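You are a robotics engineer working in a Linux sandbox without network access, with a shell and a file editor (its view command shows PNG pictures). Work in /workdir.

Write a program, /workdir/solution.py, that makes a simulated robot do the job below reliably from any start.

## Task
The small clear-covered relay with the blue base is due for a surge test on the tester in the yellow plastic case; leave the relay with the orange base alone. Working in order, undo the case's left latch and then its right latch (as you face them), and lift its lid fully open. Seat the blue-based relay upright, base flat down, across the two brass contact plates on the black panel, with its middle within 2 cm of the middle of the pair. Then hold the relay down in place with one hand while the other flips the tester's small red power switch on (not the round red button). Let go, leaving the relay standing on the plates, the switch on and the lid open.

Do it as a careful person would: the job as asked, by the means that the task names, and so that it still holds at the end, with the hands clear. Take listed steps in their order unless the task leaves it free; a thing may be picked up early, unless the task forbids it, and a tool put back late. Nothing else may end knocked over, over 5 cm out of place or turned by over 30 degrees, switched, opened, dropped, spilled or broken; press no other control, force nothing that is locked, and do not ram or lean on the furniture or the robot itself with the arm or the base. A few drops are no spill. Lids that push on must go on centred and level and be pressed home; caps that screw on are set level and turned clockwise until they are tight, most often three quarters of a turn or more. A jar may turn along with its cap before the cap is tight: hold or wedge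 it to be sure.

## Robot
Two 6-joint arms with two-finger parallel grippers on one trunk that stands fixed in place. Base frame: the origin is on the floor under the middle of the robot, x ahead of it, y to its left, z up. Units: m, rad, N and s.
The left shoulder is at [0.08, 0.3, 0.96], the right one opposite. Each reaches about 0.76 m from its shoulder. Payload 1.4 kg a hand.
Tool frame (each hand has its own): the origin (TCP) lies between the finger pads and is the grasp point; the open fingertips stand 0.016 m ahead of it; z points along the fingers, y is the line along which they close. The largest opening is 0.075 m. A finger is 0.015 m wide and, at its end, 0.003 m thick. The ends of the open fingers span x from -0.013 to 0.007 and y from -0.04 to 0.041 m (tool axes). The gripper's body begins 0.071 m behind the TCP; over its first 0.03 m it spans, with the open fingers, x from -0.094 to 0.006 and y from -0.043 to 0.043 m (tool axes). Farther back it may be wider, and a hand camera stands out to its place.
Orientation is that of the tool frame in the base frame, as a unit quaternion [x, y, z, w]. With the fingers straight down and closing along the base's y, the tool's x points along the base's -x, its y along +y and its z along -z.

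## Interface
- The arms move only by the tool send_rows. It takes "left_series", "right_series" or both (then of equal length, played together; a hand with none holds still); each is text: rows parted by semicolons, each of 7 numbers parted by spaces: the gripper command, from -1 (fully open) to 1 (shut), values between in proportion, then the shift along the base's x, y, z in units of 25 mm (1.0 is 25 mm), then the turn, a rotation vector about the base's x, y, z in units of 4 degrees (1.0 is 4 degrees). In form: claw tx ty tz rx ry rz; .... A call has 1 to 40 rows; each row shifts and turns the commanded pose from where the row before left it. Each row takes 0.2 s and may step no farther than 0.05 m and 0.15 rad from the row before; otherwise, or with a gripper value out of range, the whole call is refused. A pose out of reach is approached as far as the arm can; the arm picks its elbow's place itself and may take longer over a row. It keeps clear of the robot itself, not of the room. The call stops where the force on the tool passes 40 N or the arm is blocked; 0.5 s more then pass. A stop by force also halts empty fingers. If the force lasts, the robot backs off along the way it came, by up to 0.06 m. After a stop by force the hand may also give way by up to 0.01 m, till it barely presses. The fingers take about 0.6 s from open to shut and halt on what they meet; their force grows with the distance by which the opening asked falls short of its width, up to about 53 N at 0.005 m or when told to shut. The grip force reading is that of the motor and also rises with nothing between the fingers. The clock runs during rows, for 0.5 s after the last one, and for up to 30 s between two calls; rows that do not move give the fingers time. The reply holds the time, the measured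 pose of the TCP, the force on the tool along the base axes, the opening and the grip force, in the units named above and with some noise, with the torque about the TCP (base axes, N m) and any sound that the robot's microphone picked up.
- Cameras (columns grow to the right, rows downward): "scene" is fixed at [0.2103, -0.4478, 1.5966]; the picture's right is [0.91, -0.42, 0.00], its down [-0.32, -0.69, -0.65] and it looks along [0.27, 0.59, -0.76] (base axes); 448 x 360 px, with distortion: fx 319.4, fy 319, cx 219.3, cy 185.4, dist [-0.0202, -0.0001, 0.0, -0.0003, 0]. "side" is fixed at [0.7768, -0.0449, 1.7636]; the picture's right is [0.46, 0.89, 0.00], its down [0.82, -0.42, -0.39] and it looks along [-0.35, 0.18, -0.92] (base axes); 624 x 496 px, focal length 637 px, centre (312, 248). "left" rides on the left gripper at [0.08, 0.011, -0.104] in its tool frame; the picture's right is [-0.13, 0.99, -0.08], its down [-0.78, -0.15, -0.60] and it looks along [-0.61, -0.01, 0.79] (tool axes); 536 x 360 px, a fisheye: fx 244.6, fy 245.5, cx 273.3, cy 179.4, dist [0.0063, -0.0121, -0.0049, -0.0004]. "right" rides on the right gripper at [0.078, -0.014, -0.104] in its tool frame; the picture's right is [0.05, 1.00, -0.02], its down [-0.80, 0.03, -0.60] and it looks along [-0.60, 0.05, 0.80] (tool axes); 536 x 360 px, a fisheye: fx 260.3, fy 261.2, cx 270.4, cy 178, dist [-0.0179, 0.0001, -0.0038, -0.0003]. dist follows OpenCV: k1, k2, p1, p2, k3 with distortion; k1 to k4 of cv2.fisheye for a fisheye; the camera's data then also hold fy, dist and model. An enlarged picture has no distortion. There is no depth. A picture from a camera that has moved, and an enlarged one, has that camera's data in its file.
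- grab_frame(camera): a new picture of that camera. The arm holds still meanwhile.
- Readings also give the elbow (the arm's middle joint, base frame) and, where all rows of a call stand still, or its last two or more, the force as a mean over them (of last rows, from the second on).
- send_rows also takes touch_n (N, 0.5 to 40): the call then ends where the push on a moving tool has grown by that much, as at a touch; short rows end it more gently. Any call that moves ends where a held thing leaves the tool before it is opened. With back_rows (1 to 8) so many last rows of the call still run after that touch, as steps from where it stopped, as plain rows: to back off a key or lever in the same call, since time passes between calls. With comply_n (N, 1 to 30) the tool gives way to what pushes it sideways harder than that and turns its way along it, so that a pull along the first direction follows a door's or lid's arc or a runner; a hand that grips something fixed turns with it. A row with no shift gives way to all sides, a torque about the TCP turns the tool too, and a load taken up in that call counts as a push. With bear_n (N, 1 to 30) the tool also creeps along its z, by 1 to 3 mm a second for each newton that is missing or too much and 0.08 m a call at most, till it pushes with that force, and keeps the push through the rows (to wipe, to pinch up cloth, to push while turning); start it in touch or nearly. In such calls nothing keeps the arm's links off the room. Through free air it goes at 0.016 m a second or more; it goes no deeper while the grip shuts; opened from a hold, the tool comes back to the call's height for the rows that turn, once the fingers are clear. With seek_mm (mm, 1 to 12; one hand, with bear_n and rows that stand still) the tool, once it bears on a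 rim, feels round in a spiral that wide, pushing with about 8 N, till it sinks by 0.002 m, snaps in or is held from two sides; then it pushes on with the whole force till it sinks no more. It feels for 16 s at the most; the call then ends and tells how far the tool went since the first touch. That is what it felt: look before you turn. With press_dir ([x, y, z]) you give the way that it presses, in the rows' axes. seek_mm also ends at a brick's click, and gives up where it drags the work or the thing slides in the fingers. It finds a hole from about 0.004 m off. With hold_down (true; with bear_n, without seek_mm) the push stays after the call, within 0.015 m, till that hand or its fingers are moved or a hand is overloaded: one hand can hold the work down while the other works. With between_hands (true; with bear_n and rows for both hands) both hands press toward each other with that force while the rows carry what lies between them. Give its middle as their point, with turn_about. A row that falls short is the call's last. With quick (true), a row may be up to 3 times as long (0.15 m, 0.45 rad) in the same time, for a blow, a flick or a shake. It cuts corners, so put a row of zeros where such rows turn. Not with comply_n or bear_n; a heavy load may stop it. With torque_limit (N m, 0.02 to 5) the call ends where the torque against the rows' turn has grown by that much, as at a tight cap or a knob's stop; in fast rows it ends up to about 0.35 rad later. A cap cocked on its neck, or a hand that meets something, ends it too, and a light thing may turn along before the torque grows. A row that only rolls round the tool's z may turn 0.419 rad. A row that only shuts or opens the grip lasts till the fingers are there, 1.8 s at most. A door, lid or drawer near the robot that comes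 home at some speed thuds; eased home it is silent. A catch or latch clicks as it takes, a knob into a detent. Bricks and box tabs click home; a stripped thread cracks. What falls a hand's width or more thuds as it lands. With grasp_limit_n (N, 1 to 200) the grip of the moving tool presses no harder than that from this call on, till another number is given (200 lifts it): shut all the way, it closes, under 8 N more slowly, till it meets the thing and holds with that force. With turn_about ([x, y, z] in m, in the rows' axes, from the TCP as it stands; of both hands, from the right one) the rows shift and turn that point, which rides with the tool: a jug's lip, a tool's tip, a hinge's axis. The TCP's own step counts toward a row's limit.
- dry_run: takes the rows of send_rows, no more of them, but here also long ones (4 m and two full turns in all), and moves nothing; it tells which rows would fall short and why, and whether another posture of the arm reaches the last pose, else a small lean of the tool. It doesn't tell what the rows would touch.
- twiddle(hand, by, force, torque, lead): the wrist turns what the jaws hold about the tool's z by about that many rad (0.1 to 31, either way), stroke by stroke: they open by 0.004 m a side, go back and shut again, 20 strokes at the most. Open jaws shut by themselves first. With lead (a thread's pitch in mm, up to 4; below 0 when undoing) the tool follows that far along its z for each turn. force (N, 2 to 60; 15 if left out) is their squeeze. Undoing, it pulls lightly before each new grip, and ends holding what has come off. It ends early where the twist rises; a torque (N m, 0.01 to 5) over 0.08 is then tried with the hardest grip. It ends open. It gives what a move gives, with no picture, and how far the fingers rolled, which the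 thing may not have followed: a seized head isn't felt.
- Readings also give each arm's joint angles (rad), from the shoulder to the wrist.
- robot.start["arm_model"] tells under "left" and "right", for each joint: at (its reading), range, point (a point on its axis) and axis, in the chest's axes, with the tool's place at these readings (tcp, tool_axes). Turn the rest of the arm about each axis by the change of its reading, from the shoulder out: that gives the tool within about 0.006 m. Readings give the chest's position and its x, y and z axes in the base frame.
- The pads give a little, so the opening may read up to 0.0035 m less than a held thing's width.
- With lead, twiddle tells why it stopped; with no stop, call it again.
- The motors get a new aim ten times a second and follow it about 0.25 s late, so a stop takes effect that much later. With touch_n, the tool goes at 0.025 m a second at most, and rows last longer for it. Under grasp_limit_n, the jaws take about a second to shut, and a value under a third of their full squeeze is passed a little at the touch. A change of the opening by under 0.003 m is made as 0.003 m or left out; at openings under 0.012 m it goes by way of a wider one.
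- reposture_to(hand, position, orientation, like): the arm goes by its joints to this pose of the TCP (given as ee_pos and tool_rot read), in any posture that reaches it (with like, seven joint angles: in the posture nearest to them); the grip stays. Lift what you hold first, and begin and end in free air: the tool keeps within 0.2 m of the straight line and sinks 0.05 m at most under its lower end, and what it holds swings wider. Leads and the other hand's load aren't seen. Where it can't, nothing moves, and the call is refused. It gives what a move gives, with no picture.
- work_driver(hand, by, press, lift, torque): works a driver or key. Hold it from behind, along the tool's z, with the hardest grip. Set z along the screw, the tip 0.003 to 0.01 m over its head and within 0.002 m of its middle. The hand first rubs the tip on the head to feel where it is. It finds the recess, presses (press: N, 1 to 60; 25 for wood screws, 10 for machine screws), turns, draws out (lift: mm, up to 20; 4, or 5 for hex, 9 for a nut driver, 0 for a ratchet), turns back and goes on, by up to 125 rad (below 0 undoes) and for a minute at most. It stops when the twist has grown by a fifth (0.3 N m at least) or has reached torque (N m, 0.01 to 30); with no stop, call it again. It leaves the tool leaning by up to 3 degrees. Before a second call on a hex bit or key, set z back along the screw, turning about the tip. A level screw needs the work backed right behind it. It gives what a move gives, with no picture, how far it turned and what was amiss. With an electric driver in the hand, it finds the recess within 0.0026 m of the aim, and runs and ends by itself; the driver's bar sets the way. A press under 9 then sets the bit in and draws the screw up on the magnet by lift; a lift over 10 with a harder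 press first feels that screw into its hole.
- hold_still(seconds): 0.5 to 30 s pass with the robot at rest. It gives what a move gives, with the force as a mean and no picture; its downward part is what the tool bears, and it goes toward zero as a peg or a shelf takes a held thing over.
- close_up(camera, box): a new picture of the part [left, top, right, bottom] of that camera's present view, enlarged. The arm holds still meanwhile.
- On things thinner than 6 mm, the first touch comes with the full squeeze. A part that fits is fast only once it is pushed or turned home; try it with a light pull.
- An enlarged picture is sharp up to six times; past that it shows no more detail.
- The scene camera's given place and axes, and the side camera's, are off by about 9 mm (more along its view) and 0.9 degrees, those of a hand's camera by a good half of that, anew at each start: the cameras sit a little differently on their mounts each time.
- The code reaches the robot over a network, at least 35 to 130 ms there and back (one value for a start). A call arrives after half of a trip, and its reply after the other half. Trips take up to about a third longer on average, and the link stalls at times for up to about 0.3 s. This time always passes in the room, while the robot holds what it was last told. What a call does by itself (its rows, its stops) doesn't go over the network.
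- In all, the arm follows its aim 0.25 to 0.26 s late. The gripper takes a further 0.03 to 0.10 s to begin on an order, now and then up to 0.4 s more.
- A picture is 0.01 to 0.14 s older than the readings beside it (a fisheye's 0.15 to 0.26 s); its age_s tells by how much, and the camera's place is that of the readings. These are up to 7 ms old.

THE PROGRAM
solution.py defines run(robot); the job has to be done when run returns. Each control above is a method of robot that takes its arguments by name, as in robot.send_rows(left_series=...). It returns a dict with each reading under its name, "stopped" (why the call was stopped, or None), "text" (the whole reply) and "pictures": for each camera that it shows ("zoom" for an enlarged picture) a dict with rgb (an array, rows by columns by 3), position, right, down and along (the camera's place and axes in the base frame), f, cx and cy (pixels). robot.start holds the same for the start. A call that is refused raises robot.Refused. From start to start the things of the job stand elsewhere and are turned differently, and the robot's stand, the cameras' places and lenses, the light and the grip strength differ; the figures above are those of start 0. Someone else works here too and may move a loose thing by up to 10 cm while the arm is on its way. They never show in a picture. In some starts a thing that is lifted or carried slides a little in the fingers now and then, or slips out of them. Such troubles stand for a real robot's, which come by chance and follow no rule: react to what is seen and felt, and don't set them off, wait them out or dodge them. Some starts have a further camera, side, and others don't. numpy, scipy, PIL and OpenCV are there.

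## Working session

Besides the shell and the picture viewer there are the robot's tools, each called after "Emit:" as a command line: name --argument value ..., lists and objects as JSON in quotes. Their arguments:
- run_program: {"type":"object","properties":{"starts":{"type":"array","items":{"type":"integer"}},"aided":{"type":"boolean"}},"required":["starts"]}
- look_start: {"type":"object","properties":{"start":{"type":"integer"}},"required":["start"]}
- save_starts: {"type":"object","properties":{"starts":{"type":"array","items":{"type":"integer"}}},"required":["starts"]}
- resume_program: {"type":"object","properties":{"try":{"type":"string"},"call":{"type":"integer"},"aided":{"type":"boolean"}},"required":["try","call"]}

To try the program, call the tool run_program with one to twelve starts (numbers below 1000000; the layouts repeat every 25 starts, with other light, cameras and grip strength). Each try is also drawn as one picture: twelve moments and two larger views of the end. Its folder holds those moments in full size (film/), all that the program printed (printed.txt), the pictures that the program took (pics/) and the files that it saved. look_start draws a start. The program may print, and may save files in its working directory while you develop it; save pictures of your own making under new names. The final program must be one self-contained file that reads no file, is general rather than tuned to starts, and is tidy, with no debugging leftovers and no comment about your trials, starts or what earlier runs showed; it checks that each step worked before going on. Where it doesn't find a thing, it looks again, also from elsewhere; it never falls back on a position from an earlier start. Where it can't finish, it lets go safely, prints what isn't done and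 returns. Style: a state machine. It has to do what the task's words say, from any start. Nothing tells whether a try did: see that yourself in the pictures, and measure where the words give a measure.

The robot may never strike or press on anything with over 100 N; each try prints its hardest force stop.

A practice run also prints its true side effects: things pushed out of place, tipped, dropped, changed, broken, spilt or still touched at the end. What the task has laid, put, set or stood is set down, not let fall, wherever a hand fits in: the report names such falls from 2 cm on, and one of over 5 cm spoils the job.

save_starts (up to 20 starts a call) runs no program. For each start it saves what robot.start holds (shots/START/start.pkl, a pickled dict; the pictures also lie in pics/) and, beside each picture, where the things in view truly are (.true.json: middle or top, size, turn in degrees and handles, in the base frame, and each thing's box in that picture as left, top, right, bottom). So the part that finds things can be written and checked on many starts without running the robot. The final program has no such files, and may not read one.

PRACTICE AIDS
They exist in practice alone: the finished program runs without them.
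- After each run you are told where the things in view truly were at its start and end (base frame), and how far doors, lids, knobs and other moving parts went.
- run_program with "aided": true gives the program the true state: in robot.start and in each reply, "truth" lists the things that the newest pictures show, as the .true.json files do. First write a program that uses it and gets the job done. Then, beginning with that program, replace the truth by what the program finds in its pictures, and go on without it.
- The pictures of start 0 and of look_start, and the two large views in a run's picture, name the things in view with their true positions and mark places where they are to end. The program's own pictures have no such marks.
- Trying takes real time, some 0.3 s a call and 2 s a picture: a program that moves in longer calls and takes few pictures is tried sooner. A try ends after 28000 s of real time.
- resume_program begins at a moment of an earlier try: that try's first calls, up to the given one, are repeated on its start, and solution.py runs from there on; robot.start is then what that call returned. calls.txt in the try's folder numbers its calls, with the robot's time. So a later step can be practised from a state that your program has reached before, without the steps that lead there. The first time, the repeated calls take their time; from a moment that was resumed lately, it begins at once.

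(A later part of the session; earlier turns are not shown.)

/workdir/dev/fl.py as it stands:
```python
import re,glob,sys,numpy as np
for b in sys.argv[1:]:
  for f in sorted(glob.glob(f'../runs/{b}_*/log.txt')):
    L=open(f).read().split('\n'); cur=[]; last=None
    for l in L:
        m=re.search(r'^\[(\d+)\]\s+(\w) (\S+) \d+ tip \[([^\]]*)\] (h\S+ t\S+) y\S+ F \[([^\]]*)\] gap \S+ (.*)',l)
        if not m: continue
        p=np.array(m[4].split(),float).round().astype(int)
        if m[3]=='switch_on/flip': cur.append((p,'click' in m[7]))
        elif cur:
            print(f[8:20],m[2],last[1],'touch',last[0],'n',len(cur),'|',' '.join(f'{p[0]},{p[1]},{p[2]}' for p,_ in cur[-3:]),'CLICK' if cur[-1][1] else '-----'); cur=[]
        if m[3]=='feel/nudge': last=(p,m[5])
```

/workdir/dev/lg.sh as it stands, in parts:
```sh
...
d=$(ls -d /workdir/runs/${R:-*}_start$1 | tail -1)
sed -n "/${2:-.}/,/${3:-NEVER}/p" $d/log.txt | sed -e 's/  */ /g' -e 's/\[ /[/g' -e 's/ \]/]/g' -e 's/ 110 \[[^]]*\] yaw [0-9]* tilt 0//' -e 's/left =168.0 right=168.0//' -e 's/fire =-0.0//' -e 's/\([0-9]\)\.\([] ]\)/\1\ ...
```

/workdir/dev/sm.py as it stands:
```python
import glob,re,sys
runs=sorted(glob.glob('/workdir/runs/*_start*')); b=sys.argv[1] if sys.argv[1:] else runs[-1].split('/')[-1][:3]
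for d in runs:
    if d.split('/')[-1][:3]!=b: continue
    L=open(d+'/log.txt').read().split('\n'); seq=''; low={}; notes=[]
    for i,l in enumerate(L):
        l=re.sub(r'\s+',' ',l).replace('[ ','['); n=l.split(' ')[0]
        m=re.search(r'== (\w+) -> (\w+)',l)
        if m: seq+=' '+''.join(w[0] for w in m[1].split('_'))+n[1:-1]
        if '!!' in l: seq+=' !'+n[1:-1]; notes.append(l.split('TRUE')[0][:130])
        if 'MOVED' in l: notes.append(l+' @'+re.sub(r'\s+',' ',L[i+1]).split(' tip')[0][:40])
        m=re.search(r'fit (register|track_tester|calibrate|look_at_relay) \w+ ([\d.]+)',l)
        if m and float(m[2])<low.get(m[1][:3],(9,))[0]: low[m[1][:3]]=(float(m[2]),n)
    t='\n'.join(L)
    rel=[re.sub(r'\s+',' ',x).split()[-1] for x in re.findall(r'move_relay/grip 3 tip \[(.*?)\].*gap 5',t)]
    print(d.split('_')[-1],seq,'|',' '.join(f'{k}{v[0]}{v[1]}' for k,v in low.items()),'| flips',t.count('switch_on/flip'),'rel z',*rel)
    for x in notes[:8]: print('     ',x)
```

```bash
cd /workdir/dev; python3 sm.py 041 2>&1 | cut -c1-200; python3 fl.py 041 | cut -c1-200; for s in 161 171; do grep "==" ../runs/041_start$s/log.txt | sed -e 's/left.*lid=105.0//' | cut -c1-150 | tail -8; done
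```

```text
start0  S18 LL34 RL54 OL72 LL75 RL79 OL95 LL98 RL102 OL119 SR120 BN136 SR167 SO203 SO210 PB223 PB225 C230 | cal0.4[13] reg0.35[140] tra0.84[19] loo0.73[167] | flips 3 rel z 117.
start149  S20 LL37 RL54 OL71 SR72 BN88 SR113 SO144 SO151 PB152 C157 | cal0.49[13] reg0.39[92] tra0.87[56] loo0.74[121] | flips 2 rel z 116.
start161  S16 LL32 RL49 OL65 SR90 SO92 BN109 SO142 SO149 PB165 PB167 C172 | cal0.53[9] reg0.69[113] tra0.88[17] loo0.76[72] | flips 2 rel z 119.1
      [103] MOVED relay [75.1 11.6 112. ] tilt 0 @[103] r bring_near/slide_tester 12
      [157] MOVED relay [72.1 15.4 112. ] tilt 0 @[157] r put_back/slide_tester 30
start171  S16 LL32 RL49 OL66 SR92 SO94 BN114 SO152 SO159 PB180 PB182 C187 | cal0.54[9] reg0.64[118] tra0.86[116] loo0.77[73] | flips 3 rel z 110.5
      [106] MOVED relay [70.8 8.6 113. ] tilt 0 @[106] r bring_near/slide_tester 13
      [110] MOVED relay [67.5 11.3 113. ] tilt 0 @[110] r bring_near/slide_tester 12
      [174] MOVED relay [63.9 9.5 113. ] tilt 0 @[174] r put_back/slide_tester 14
start18  S17 LL33 RL50 OL69 SR70 BN87 SR113 SO148 SO155 PB170 PB172 C177 | cal0.45[13] reg0.4[91] tra0.83[172] loo0.67[92] | flips 6 rel z 127.8
start19  S17 LL37 RL54 OL71 SR72 BN89 SR114 SO122 SR148 SO180 SO187 PB204 PB206 C211 | cal0.32[13] reg0.27[93] tra0.83[18] loo0.7[156] | flips 4 rel z 119.7 120.3
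      [120] MOVED relay [22.3 19.7 112. ] tilt 3 @[120] r travel/travel 13
      [121] MOVED relay [-1.9 29.4 111. ] tilt 1 @[121] fit register right 0.78 moved [-0.
start202  S17 LL33 RL50 OL67 SR68 BN83 SR108 SO140 SO147 PB162 PB164 C169 | cal0.54[9] reg0.57[87] tra0.87[164] loo0.75[108] | flips 2 rel z 118.7
      [93] MOVED relay [-34.2 -214.2 29. ] tilt 0 @[93] r move_relay/grip 3
start6  S16 LL32 RL49 OL64 SR90 SO92 BN113 SO145 SO152 PB173 PB175 C180 | cal0.49[13] reg0.54[67] tra0.82[115] loo0.69[90] | flips 0 rel z 117.4
041_start0/l l h-1 t50 touch [-98 -47 103] n 3 | -99,-47,104 -99,-46,104 -102,-26,114 CLICK
041_start149 l h-0 t50 touch [-101  -49   96] n 2 | -100,-48,98 -103,-36,104 CLICK
041_start161 l h-21 t70 touch [-94 -48 102] n 2 | -94,-47,104 -112,-33,103 CLICK
041_start171 l h-16 t70 touch [-94 -50 103] n 3 | -94,-49,103 -94,-48,104 -115,-32,104 CLICK
041_start18/ l h-0 t49 touch [-99 -47  98] n 6 | -102,-44,99 -104,-38,101 -104,-15,120 CLICK
041_start19/ l h-0 t44 touch [-99 -50  97] n 4 | -100,-49,99 -100,-45,101 -102,-28,111 CLICK
041_start202 l h0 t49 touch [-100  -49   98] n 2 | -99,-48,98 -102,-35,102 CLICK
[90] == SEAT_RELAY -> SWITCH_ON cpu 58 t 183 TRUE case [ 569.6 -395.8  760. ] -99.8  24  [ 76.7   9.5 112. ] yaw 61 tilt 0 110 [ 238.3 -204.1   28. ] 
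[92] == SWITCH_ON -> BRING_NEAR cpu 58 t 192 TRUE case [ 569.6 -395.8  760. ] -99.8  24  [ 76.7   9.5 112. ] yaw 61 tilt 0 110 [ 238.3 -204.1   28. ] 
[109] == BRING_NEAR -> SWITCH_ON cpu 62 t 234 TRUE case [ 502.  -355.3  760. ] -103.1  24  [ 73.6  13.1 112. ] yaw 63 tilt 0 110 [ 273.9 -114.8   28. 
[142] == SWITCH_ON -> SWITCH_ON cpu 73 t 279 TRUE case [ 502.  -355.3  760. ] -103.1  24  [ 73.4  14.1 112. ] yaw 63 tilt 0 110 [ 273.9 -114.8   28. ]
[149] == SWITCH_ON -> PUT_BACK cpu 77 t 292 TRUE case [ 502.  -355.3  760. ] -103.1  24  [ 73.4  14.1 112. ] yaw 63 tilt 0 110 [ 273.9 -114.8   28. ] 
[165] == PUT_BACK -> PUT_BACK cpu 81 t 330 TRUE case [ 564.1 -396.3  760. ] -101.1  24  [ 70.4  13.6 112. ] yaw 63 tilt 0 110 [ 241.2 -193.4   28. ] y
[167] == PUT_BACK -> CHECK cpu 81 t 334 TRUE case [ 564.1 -396.3  760. ] -101.1  24  [ 70.4  13.6 112. ] yaw 63 tilt 0 110 [ 241.2 -193.4   28. ] yaw 
[172] == CHECK -> DONE cpu 86 t 344 TRUE case [ 564.1 -396.3  760. ] -101.1  24  [ 70.4  13.6 112. ] yaw 63 tilt 0 110 [ 241.2 -193.4   28. ] yaw 17 t
[92] == SEAT_RELAY -> SWITCH_ON cpu 58 t 187 TRUE case [ 552.3 -496.9  748. ] -107.5  24  [ 74.6   6.5 113. ] yaw 67 tilt 0 110 [ 189.3 -223.6   29. ]
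[94] == SWITCH_ON -> BRING_NEAR cpu 58 t 196 TRUE case [ 552.3 -496.9  748. ] -107.5  24  [ 74.6   6.5 113. ] yaw 67 tilt 0 110 [ 189.3 -223.6   29. ]
[114] == BRING_NEAR -> SWITCH_ON cpu 62 t 249 TRUE case [ 415.8 -395.8  748. ] -111.4  24  [ 66.7  11.3 113. ] yaw 70 tilt 0 110 [248.3 -46.4  29. ] y
[152] == SWITCH_ON -> SWITCH_ON cpu 74 t 299 TRUE case [ 415.8 -395.7  748. ] -111.4  24  [ 67.7  11.7 113. ] yaw 70 tilt 0 110 [248.4 -46.2  29. ] ya
[159] == SWITCH_ON -> PUT_BACK cpu 78 t 312 TRUE case [ 415.8 -395.7  748. ] -111.4  24  [ 67.7  11.7 113. ] yaw 70 tilt 0 110 [248.4 -46.2  29. ] yaw
[180] == PUT_BACK -> PUT_BACK cpu 82 t 367 TRUE case [ 542.6 -499.8  748. ] -112.5  24  [ 62.4   6.8 113. ] yaw 70 tilt 0 110 [ 201.5 -198.6   29. ] y
[182] == PUT_BACK -> CHECK cpu 82 t 371 TRUE case [ 542.6 -499.8  748. ] -112.5  24  [ 62.4   6.8 113. ] yaw 70 tilt 0 110 [ 201.5 -198.6   29. ] yaw 
[187] == CHECK -> DONE cpu 86 t 380 TRUE case [ 542.6 -499.8  748. ] -112.5  24  [ 62.4   6.8 113. ] yaw 70 tilt 0 110 [ 201.5 -198.6   29. ] yaw 17 t
```

```bash
cd /workdir/dev; sed -n '/^\[7[1]\]/,/^\[90\] ==/p' ../runs/041_start161/log.txt | grep -v "fit look" | cut -c1-170; sed -n '/^\[7[5]\]/,/^\[92\] ==/p' ../runs/041_start171/log.txt | grep -v "fit look" | cut -c1-170; grep -h "== SEAT_RELAY -> SWITCH_ON" ../runs/0{35,36,40,41}_*/log.txt | sed -e 's/.* 24 //' | cut -c1-24 | tr '\n' ' '
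```

```text
[71]    r reach/settle 1 tip [ 150.5 -223.9   64.4] h-9 t35 y-99 F [-0.8 -2.3  1.6] gap 56.3  
[72]    fit spot right 0.76 moved [-0.5  1.  -0.3] [ 0.  -0.   0.8]
[72]    corr r bias [-0.8 -0.3  0.9 -0.3  0.7 -1.5] offset [-8.4  9.5  4.7] skew [-1.4 -1.3  0.6]
[72]    relay [ 150.6 -220.    29. ] h11 t180 y171 TRUE case [ 569.6 -395.8  760. ] -99.8 left =168.0 right=168.0 lid=105.0 24  [ 151.6 -219.1   28. ] yaw 81 tilt 0 110 [
[73]    r move_relay/nudge 3 tip [ 152.7 -214.5   32. ] h-8 t36 y-98 F [ 0.6 -0.4  2.3] gap 56.3  
[74]    r move_relay/grip 3 tip [ 152.7 -214.5   31.3] h-8 t36 y-99 F [ 1.5 -0.1  0.9] gap 34.7  
[75]    r move_relay/nudge 3 tip [ 149.2 -220.8   56.6] h-7 t35 y-99 F [ 3.4  3.8 -3.1] gap 34.7  
[76]    r travel/travel 16 tip [ 79.4   2.  147.5] h-29 t34 y-119 F [-0.2 -4.  -0.3] gap 34.7  
[77]    fit register right 0.76 moved [4.  1.8 0.6] [-0.2 -1.3  0.1]
[77]    corr r bias [-1.  -0.3  0.8 -0.1  0.6 -1.6] offset [-8.3  8.2  3.5] skew [-0.8 -0.1  0.3]
[78]    r move_relay/settle 1 tip [ 80.1   7.9 149. ] h-30 t34 y-119 F [1.1 3.1 0.8] gap 34.7  
[79]    r feel/nudge 2 tip [ 77.9   7.4 139.1] h-29 t34 y-119 F [1.2 1.9 1.8] gap 34.7  
[80]    r feel/nudge 1 tip [ 77.6   5.3 129. ] h-30 t34 y-119 F [0.1 2.5 0.2] gap 34.7  
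[81]    r feel/nudge 1 tip [ 77.9   6.6 126.9] h-29 t34 y-119 F [1.1 1.1 0.2] gap 34.7  
[82]    r feel/nudge 1 tip [ 78.4   6.5 124.4] h-29 t34 y-119 F [0.2 1.4 0.8] gap 34.7  
[83]    r feel/nudge 1 tip [ 78.    7.1 121.2] h-29 t34 y-119 F [0.7 4.4 1. ] gap 34.7  
[84]    r feel/nudge 1 tip [ 78.2   6.2 118.4] h-29 t35 y-119 F [0.5 0.8 1.2] gap 34.7  
[85]    r feel/nudge 1 tip [ 78.2   7.6 118.4] h-29 t35 y-119 F [ 0.6 -0.3  0.7] gap 34.7  
[86]    r feel/nudge 1 tip [ 79.1  12.3 118.6] h-28 t36 y-119 F [ 0.5 -1.4  3.6] gap 34.7  
[87]    r move_relay/grip 3 tip [ 79.3  12.4 119.1] h-28 t36 y-119 F [-0.2  0.8 -0.1] gap 55.7  
[88]    r move_relay/nudge 6 tip [ 66.5 -16.9 166.4] h-30 t34 y-119 F [ 0.7  0.4 -1.9] gap 55.7  
[89]    fit register right 0.83 moved [0.5 0.7 0.9] [ 0.  -0.2  0.2]
[89]    corr r bias [-1.1 -0.3  0.7 -0.1  0.6 -1.6] offset [-8.1  8.4  2.6] skew [-0.6 -0.   0.3]
[90]    fit spot right 0.78 moved [ 9.4 -3.5 -0.7] [-0.   0.  -0.8]
[90]    corr r bias [-1.1 -0.3  0.7 -0.1  0.6 -1.6] offset [-8.8  8.9  3. ] skew [-0.6 -0.8  0.3]
[90]    relay [ 76.7  10.1 113. ] h-265 t180 y150 TRUE case [ 569.6 -395.8  760. ] -99.8 left =168.0 right=168.0 lid=105.0 24  [ 76.7   9.5 112. ] yaw 61 tilt 0 110 [ 238
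[90] == SEAT_RELAY -> SWITCH_ON cpu 58 t 183 TRUE case [ 569.6 -395.8  760. ] -99.8 left =168.0 right=168.0 lid=105.0 24  [ 76.7   9.5 112. ] yaw 61 tilt 0 110 [ 238.3 -2
[75]    r move_relay/grip 3 tip [ 128.3 -219.7   30. ] h-64 t40 y-154 F [-0.2  1.9  2.8] gap 34.7  
[76]    r move_relay/nudge 3 tip [ 126.  -226.2   55.3] h-65 t39 y-153 F [-1.4  0.7 -3.3] gap 34.7  
[77]    r travel/travel 20 tip [ 81.1  -0.  147.2] h-24 t39 y-113 F [-1.  -8.9 -2.2] gap 34.7  
[78]    fit register right 0.79 moved [2.9 0.5 2.6] [-1.2 -1.   0.4]
[78]    corr r bias [-0.3 -0.6  0.  -5.4  0.5  1.8] offset [-17.2   1.7   1.8] skew [-0.3  0.4  0.5]
[79]    r move_relay/settle 1 tip [ 78.4   6.7 148.9] h-23 t38 y-113 F [-0.3 -5.6 -1. ] gap 34.7  
[80]    r feel/nudge 2 tip [ 79.   10.1 144.2] h-23 t39 y-113 F [0.7 5.2 0.9] gap 34.7  
[81]    r feel/nudge 2 tip [ 78.4   8.1 131.6] h-23 t39 y-113 F [0.2 0.9 1.1] gap 34.7  
[82]    r feel/nudge 1 tip [ 78.3   7.9 125.8] h-23 t39 y-113 F [1.1 1.3 1. ] gap 34.7  
[83]    r feel/nudge 1 tip [ 77.6   7.4 121.9] h-23 t39 y-113 F [-0.2 -5.2  0.8] gap 34.7  
[84]    r feel/nudge 1 tip [ 78.1   7.4 119.7] h-23 t39 y-113 F [0.5 0.3 0.5] gap 34.7  
[85]    r feel/nudge 1 tip [ 78.2   7.4 116.9] h-23 t39 y-113 F [0.4 0.  2. ] gap 34.7  
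[86]    r feel/nudge 1 tip [ 78.1   7.9 114.2] h-23 t39 y-113 F [-0.9  1.1  1. ] gap 34.7  
[87]    r feel/nudge 1 tip [ 78.4   9.3 113.9] h-23 t39 y-113 F [ 0.3 -0.   1. ] gap 34.7  
[88]    r feel/nudge 1 tip [ 79.   11.5 114.2] h-22 t40 y-113 F [-0.5 -0.6  3.1] gap 34.7  
[89]    r move_relay/grip 3 tip [ 78.5   9.9 110.5] h-22 t40 y-113 F [0.3 1.  1. ] gap 55.6  
[90]    r move_relay/nudge 6 tip [ 66.4 -17.3 160.8] h-22 t39 y-113 F [-0.2  0.3 -0.9] gap 55.6  
[91]    fit register right 0.82 moved [-1.2  0.7 -0.3] [ 0.2  0.1 -0.2]
[91]    corr r bias [-0.3 -0.5 -0.  -5.4  0.5  1.8] offset [-16.3   1.5   2.7] skew [-0.4  0.2  0.3]
[92]    fit spot right 0.77 moved [ 6.  -2.2 -0.3] [-0.   0.  -1.1]
[92]    corr r bias [-0.3 -0.5 -0.  -5.4  0.5  1.8] offset [-16.4   1.7   2.9] skew [-0.3  0.   0.2]
[92]    relay [ 75.4   6.5 113. ] h-66 t180 y156 TRUE case [ 552.3 -496.9  748. ] -107.5 left =168.0 right=168.0 lid=105.0 24  [ 74.6   6.5 113. ] yaw 67 tilt 0 110 [ 189
[92] == SEAT_RELAY -> SWITCH_ON cpu 58 t 187 TRUE case [ 552.3 -496.9  748. ] -107.5 left =168.0 right=168.0 lid=105.0 24  [ 74.6   6.5 113. ] yaw 67 tilt 0 110 [ 189.3 -
 [ 75.9   4.5 112. ] yaw  [ 75.6   6.6 113. ] yaw  [ 76.5   2.  113. ] yaw  [ 75.9   7.1 113. ] yaw  [ 75.4   2.5 112. ] yaw  [ 73.7   5.3 113. ] yaw  [ 74.9   0.1 113. ] yaw  [ 73.2   1.5 112. ] yaw  [ 79.9   2.5 113. ] yaw  [ 75.7   2.3 112. ] yaw  [ 74.6   4.6 113. ] yaw  [ 72.5   3.2 113. ] yaw  [ 77.5   6.5 113. ] yaw  [ 80.5   2.8 113. ] yaw tilt 0 110 [ 124.9 -264.  [ 78.    3.7 113. ] yaw  [ 75.9   3.4 112. ] yaw  [ 76.7   9.5 112. ] yaw  [ 74.6   6.5 113. ] yaw  [ 80.4   5.  113. ] yaw  [ 73.9   0.1 113. ] yaw  [ 76.6   1.  113. ] yaw  [ 75.8   0.9 113. ] yaw  [ 77.7   4.2 113. ] yaw grep: ../runs/035_*/log.txt: No such file or directory
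```

```bash
cd /workdir/dev; sed -n '/^\[55\]/,/^\[119\] ==/p' ../runs/041_start0/log.txt | grep -v "fit look" | cut -c1-190
```

```text
[55]    r travel/travel 17 tip [ 201.6 -480.3  329.3] h8 t25 y-82 F [-0.6  3.2  5. ] gap 0.0  
[56]    fit track_tester side 0.87 moved [1.5 0.7 0. ] [0.  0.  0.1]
[57]    l travel/travel 10 tip [ -97.  -166.1  128.3] h-10 t60 y-100 F [-0.7  1.3  2.8] gap 40.0  
[58]    fit register left 0.81 moved [ 1.2 -0.1 -8.1] [0.4 1.  0.6]
[58]    corr l bias [ 0.3 -1.1  1.5 -4.1 -0.   0.2] offset [-18.9   7.8  -2.5] skew [ 0.6 -0.5 -0. ]
[59]    l open_lid/reach 5 tip [ -97.6 -121.9  103.4] h-10 t60 y-100 F [-2.5 -4.3  1.1] gap 40.0  
[60]    l reach/settle 1 tip [ -95.4 -118.7  106.8] h-10 t60 y-99 F [-2.3 -4.4  0.6] gap 40.0  
[61]    l reach/settle 1 tip [ -95.3 -118.6  106.7] h-10 t60 y-100 F [ 0.1 -3.5  1.1] gap 40.0  
[62]    l reach/settle 1 tip [ -96.5 -118.7  104.3] h-10 t60 y-100 F [ 1.  -2.2  3.1] gap 40.0  
[63]    l open_lid/nudge 1 tip [ -98.  -118.2   95.6] h-10 t58 y-101 F [-3.4 -7.7  0.4] gap 40.0  
[64]    l open_lid/grip 3 tip [-100.4 -116.3   95.8] h-10 t58 y-102 F [-1.7 -4.7  1. ] gap 16.9  
[65]    l <module>/open_lid 40 tip [-107.7  -25.6  272.1] h-8 t66 y-101 F [-0.1 -0.2  0.3] gap 0.0  stopped in row 32 (left hand): the held thing left the tool; the commanded pose is now the
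[66]    l open_lid/grip 3 tip [-99.8 -27.4 272.7] h-10 t66 y-102 F [ 1.2 -0.9  0.8] gap 40.0  
[67]    l <module>/open_lid 6 tip [-105.2  -60.9  310. ] h-10 t66 y-103 F [-0.   1.1 -2. ] gap 40.0 thud 
[68]    l travel/travel 7 tip [-154.2 -173.3  258.6] h-30 t41 y-119 F [ 0.9 -0.7 -0.8] gap 10.1  
[70]    l travel/travel 6 tip [-186.9 -307.4  325.3] h-33 t25 y-121 F [0.3 3.9 0.3] gap 0.0  
[72]    lid 0 TRUE case [674.7 171.6 754. ] -70.1 left =168.0 right=168.0 lid=-0.0 24  [ 193.6 -228.1   29. ] yaw 0 tilt 0 110 [ 287.5 -141.9   29. ] yaw 32 tilt 0
[72] == OPEN_LID -> LEFT_LATCH cpu 41 t 137 TRUE case [674.7 171.6 754. ] -70.1 left =168.0 right=168.0 lid=-0.0 24  [ 193.6 -228.1   29. ] yaw 0 tilt 0 110 [ 287.5 -141.9   29. ] yaw 32 til
[73]    fit track_tester side 0.87 moved [3.7 1.6 0. ] [ 0.   0.  -0.6]
[74]    l travel/travel 13 tip [ -96.3 -149.3  170. ] h-13 t25 y170 F [-2.6 -1.6  2.1] gap 0.0  
[75]    fit register left 0.83 moved [-2.4 -1.9  2.7] [-0.3  0.2 -0.5]
[75]    corr l bias [ 0.3 -1.   1.5 -4.1 -0.   0.2] offset [-17.7   7.1  -5.1] skew [ 0.4 -0.1 -0.3]
[75]    hasp 1 TRUE case [674.7 171.6 754. ] -70.1 left =168.0 right=168.0 lid=-0.0 24  [ 193.6 -228.1   29. ] yaw 0 tilt 0 110 [ 287.5 -141.9   29. ] yaw 32 tilt 0
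[75] == LEFT_LATCH -> RIGHT_LATCH cpu 44 t 155 TRUE case [674.7 171.6 754. ] -70.1 left =168.0 right=168.0 lid=-0.0 24  [ 193.6 -228.1   29. ] yaw 0 tilt 0 110 [ 287.5 -141.9   29. ] yaw 32 
[76]    l travel/travel 13 tip [-185.  -310.1  325.3] h-31 t25 y-121 F [ 0.7  0.1 -0.6] gap 0.0  
[77]    fit track_tester side 0.87 moved [ 0. -0.  0.] [ 0.  0. -0.]
[78]    r travel/travel 17 tip [ 100.5 -149.4  170.4] h-0 t39 y180 F [ 1.6 -7.7  0. ] gap 0.0  
[79]    fit register right 0.77 moved [-2.5  2.6 -3.3] [-0.1 -0.1 -0.1]
[79]    corr r bias [ 0.9  0.7  0.3  0.2  1.1 -1.6] offset [ 1.1  3.2 -0.2] skew [-0.2  0.1  0.2]
[79]    hasp 1 TRUE case [674.7 171.6 754. ] -70.1 left =168.0 right=168.0 lid=-0.0 24  [ 193.6 -228.1   29. ] yaw 0 tilt 0 110 [ 287.5 -141.9   29. ] yaw 32 tilt 0
[79] == RIGHT_LATCH -> OPEN_LID cpu 46 t 165 TRUE case [674.7 171.6 754. ] -70.1 left =168.0 right=168.0 lid=-0.0 24  [ 193.6 -228.1   29. ] yaw 0 tilt 0 110 [ 287.5 -141.9   29. ] yaw 32 ti
[80]    r travel/travel 17 tip [ 204.5 -478.4  330.4] h8 t26 y-82 F [-0.4  2.7  2.1] gap 0.0  
[81]    fit track_tester side 0.87 moved [ 0. -0.  0.] [ 0.  0. -0.]
[82]    l travel/travel 10 tip [ -95.3 -164.2  130.3] h-11 t61 y-100 F [-0.5  0.6  2.4] gap 40.0  
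[83]    fit register left 0.82 moved [-1.4 -0.6 -4.1] [-0.2  0.4  0.4]
[83]    corr l bias [ 0.3 -0.9  1.4 -4.2 -0.1  0.2] offset [-17.4   8.7  -2.3] skew [ 0.7 -0.4  0.1]
[84]    l open_lid/reach 5 tip [ -94.8 -120.1  107.6] h-10 t61 y-100 F [-3.8 -4.8  2.6] gap 40.0  
[85]    l reach/settle 1 tip [ -96.1 -119.   105.5] h-10 t60 y-100 F [-2.  -3.  -1.7] gap 40.0  
[86]    l open_lid/nudge 1 tip [ -95.2 -117.6   97.3] h-10 t59 y-101 F [-3.1 -7.7  0. ] gap 40.0  
[87]    l open_lid/grip 3 tip [-100.4 -115.6   97.9] h-9 t59 y-101 F [-1.9 -4.3  1.3] gap 16.9  
[88]    l <module>/open_lid 40 tip [-107.1   -8.2  284.6] h-8 t68 y-102 F [-0.3 -0.8 -0.1] gap 0.0  stopped in row 35 (left hand): the held thing left the tool; the commanded pose is now the
[89]    l open_lid/grip 3 tip [-106.5   -8.2  284.6] h-8 t68 y-102 F [0.3 0.8 1.6] gap 40.0  
[90]    l <module>/open_lid 5 tip [-108.7  -40.9  325.2] h-9 t68 y-102 F [0.8 3.7 0.1] gap 40.0 thud 
[91]    l travel/travel 7 tip [-153.5 -176.6  257. ] h-29 t41 y-118 F [ 0.4  1.  -1. ] gap 0.4  
[93]    l travel/travel 6 tip [-185.  -313.9  323.2] h-32 t25 y-120 F [-1.4 -0.4 -3.8] gap 0.4  
[95]    lid 0 TRUE case [678.2 172.1 754. ] -70.9 left =168.0 right=168.0 lid=-0.0 24  [ 196.1 -228.8   29. ] yaw 1 tilt 0 110 [ 288.8 -141.3   29. ] yaw 33 tilt 0
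[95] == OPEN_LID -> LEFT_LATCH cpu 63 t 196 TRUE case [678.2 172.1 754. ] -70.9 left =168.0 right=168.0 lid=-0.0 24  [ 196.1 -228.8   29. ] yaw 1 tilt 0 110 [ 288.8 -141.3   29. ] yaw 33 til
[96]    fit track_tester side 0.87 moved [2.8 0.9 0. ] [ 0.   0.  -0.8]
[97]    l travel/travel 14 tip [ -97.4 -148.5  172.1] h-22 t25 y160 F [-1.1  0.4  2. ] gap 0.4  
[98]    fit register left 0.83 moved [ 3.1 -0.2  1.3] [-0.2  0.1 -1.2]
[98]    corr l bias [ 0.3 -0.9  1.4 -4.2 -0.1  0.1] offset [-21.5   3.9  -3.8] skew [ 0.6  0.2 -0.8]
[98]    hasp 1 TRUE case [678.2 172.1 754. ] -70.9 left =168.0 right=168.0 lid=-0.0 24  [ 196.1 -228.8   29. ] yaw 1 tilt 0 110 [ 288.8 -141.3   29. ] yaw 33 tilt 0
[98] == LEFT_LATCH -> RIGHT_LATCH cpu 65 t 215 TRUE case [678.2 172.1 754. ] -70.9 left =168.0 right=168.0 lid=-0.0 24  [ 196.1 -228.8   29. ] yaw 1 tilt 0 110 [ 288.8 -141.3   29. ] yaw 33 
[99]    l travel/travel 14 tip [-185.3 -311.5  325.6] h-31 t25 y-121 F [-0.9 -1.4 -3. ] gap 0.4  
[100]    fit track_tester side 0.87 moved [2.8 0.9 0. ] [ 0.   0.  -0.8]
[101]    r travel/travel 17 tip [  98.  -145.9  173.7] h-1 t40 y180 F [0.4 4.2 1. ] gap 0.0  
[102]    fit register right 0.78 moved [5.3 1.9 2.8] [ 0.3 -0.6 -0.9]
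[102]    corr r bias [ 0.8  0.8  0.3  0.2  0.9 -1.7] offset [-0.1  1.  -0.8] skew [ 0.3  0.5 -0.5]
[102]    hasp 1 TRUE case [678.2 172.1 754. ] -70.9 left =168.0 right=168.0 lid=-0.0 24  [ 196.1 -228.8   29. ] yaw 1 tilt 0 110 [ 288.8 -141.3   29. ] yaw 33 tilt 0
[102] == RIGHT_LATCH -> OPEN_LID cpu 67 t 225 TRUE case [678.2 172.1 754. ] -70.9 left =168.0 right=168.0 lid=-0.0 24  [ 196.1 -228.8   29. ] yaw 1 tilt 0 110 [ 288.8 -141.3   29. ] yaw 33 t
[103]    r travel/travel 17 tip [ 204.4 -475.7  331.7] h7 t26 y-82 F [-2.1  2.4  2.4] gap 0.0  
[104]    fit track_tester side 0.87 moved [2.8 0.9 0. ] [ 0.   0.  -0.8]
[105]    l travel/travel 10 tip [ -95.7 -163.9  130.2] h-6 t60 y-95 F [0.  0.1 2.7] gap 40.3  
[106]    fit register left 0.83 moved [-1.5 -3.4 -1.6] [-0.9  0.1  0. ]
[106]    corr l bias [ 0.4 -0.8  1.4 -4.4 -0.1  0.2] offset [-20.5   4.8  -1.5] skew [ 0.2 -0.2 -0.1]
[107]    l open_lid/reach 5 tip [ -98.  -121.4  106.4] h-5 t60 y-95 F [-1.9 -3.5  0.1] gap 40.3  
[108]    l reach/settle 1 tip [ -97.7 -118.7  105.3] h-5 t60 y-95 F [-1.5 -4.   1.2] gap 40.3  
[109]    l open_lid/nudge 1 tip [ -96.4 -115.1  100.2] h-5 t59 y-96 F [-2.3 -5.4  2.1] gap 40.3  
[110]    l open_lid/grip 3 tip [-100.6 -114.2  100.1] h-4 t59 y-96 F [-1.9 -4.9  2.1] gap 15.8  
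[111]    l <module>/open_lid 40 tip [-99.2  19.  307. ] h-3 t72 y-95 F [-1.3 -5.6  0.5] gap 15.1  
[112]    l <module>/open_lid 20 tip [-88.8 148.4 339.5] h-6 t89 y-60 F [ -3.4 -14.8  -3.1] gap 15.5  
[113]    l open_lid/grip 3 tip [-87.4 147.8 339.7] h-6 t89 y-55 F [ 0.4 -0.1 -0.5] gap 40.3  
[114]    l <module>/open_lid 5 tip [-86.9 110.  362.7] h-6 t89 y-79 F [ 4.2 11.   1.9] gap 40.3  
[115]    l travel/travel 11 tip [-152.7 -176.4  258.1] h-29 t41 y-118 F [1.6 2.7 1.6] gap 0.0  
[117]    l travel/travel 6 tip [-183.1 -314.4  324.5] h-32 t25 y-120 F [-2.5 -2.5 -5.7] gap 0.0  
[119]    lid 105 TRUE case [679.7 173.5 754. ] -71.7 left =168.0 right=168.0 lid=105.0 24  [ 200.  -228.1   29. ] yaw 2 tilt 0 110 [ 291.5 -139.3   29. ] yaw 34 tilt 0 power=-18.0 fire =-0.0
[119] == OPEN_LID -> SEAT_RELAY cpu 87 t 264 TRUE case [679.7 173.5 754. ] -71.7 left =168.0 right=168.0 lid=105.0 24  [ 200.  -228.1   29. ] yaw 2 tilt 0 110 [ 291.5 -139.3   29. ] yaw 34 t
```

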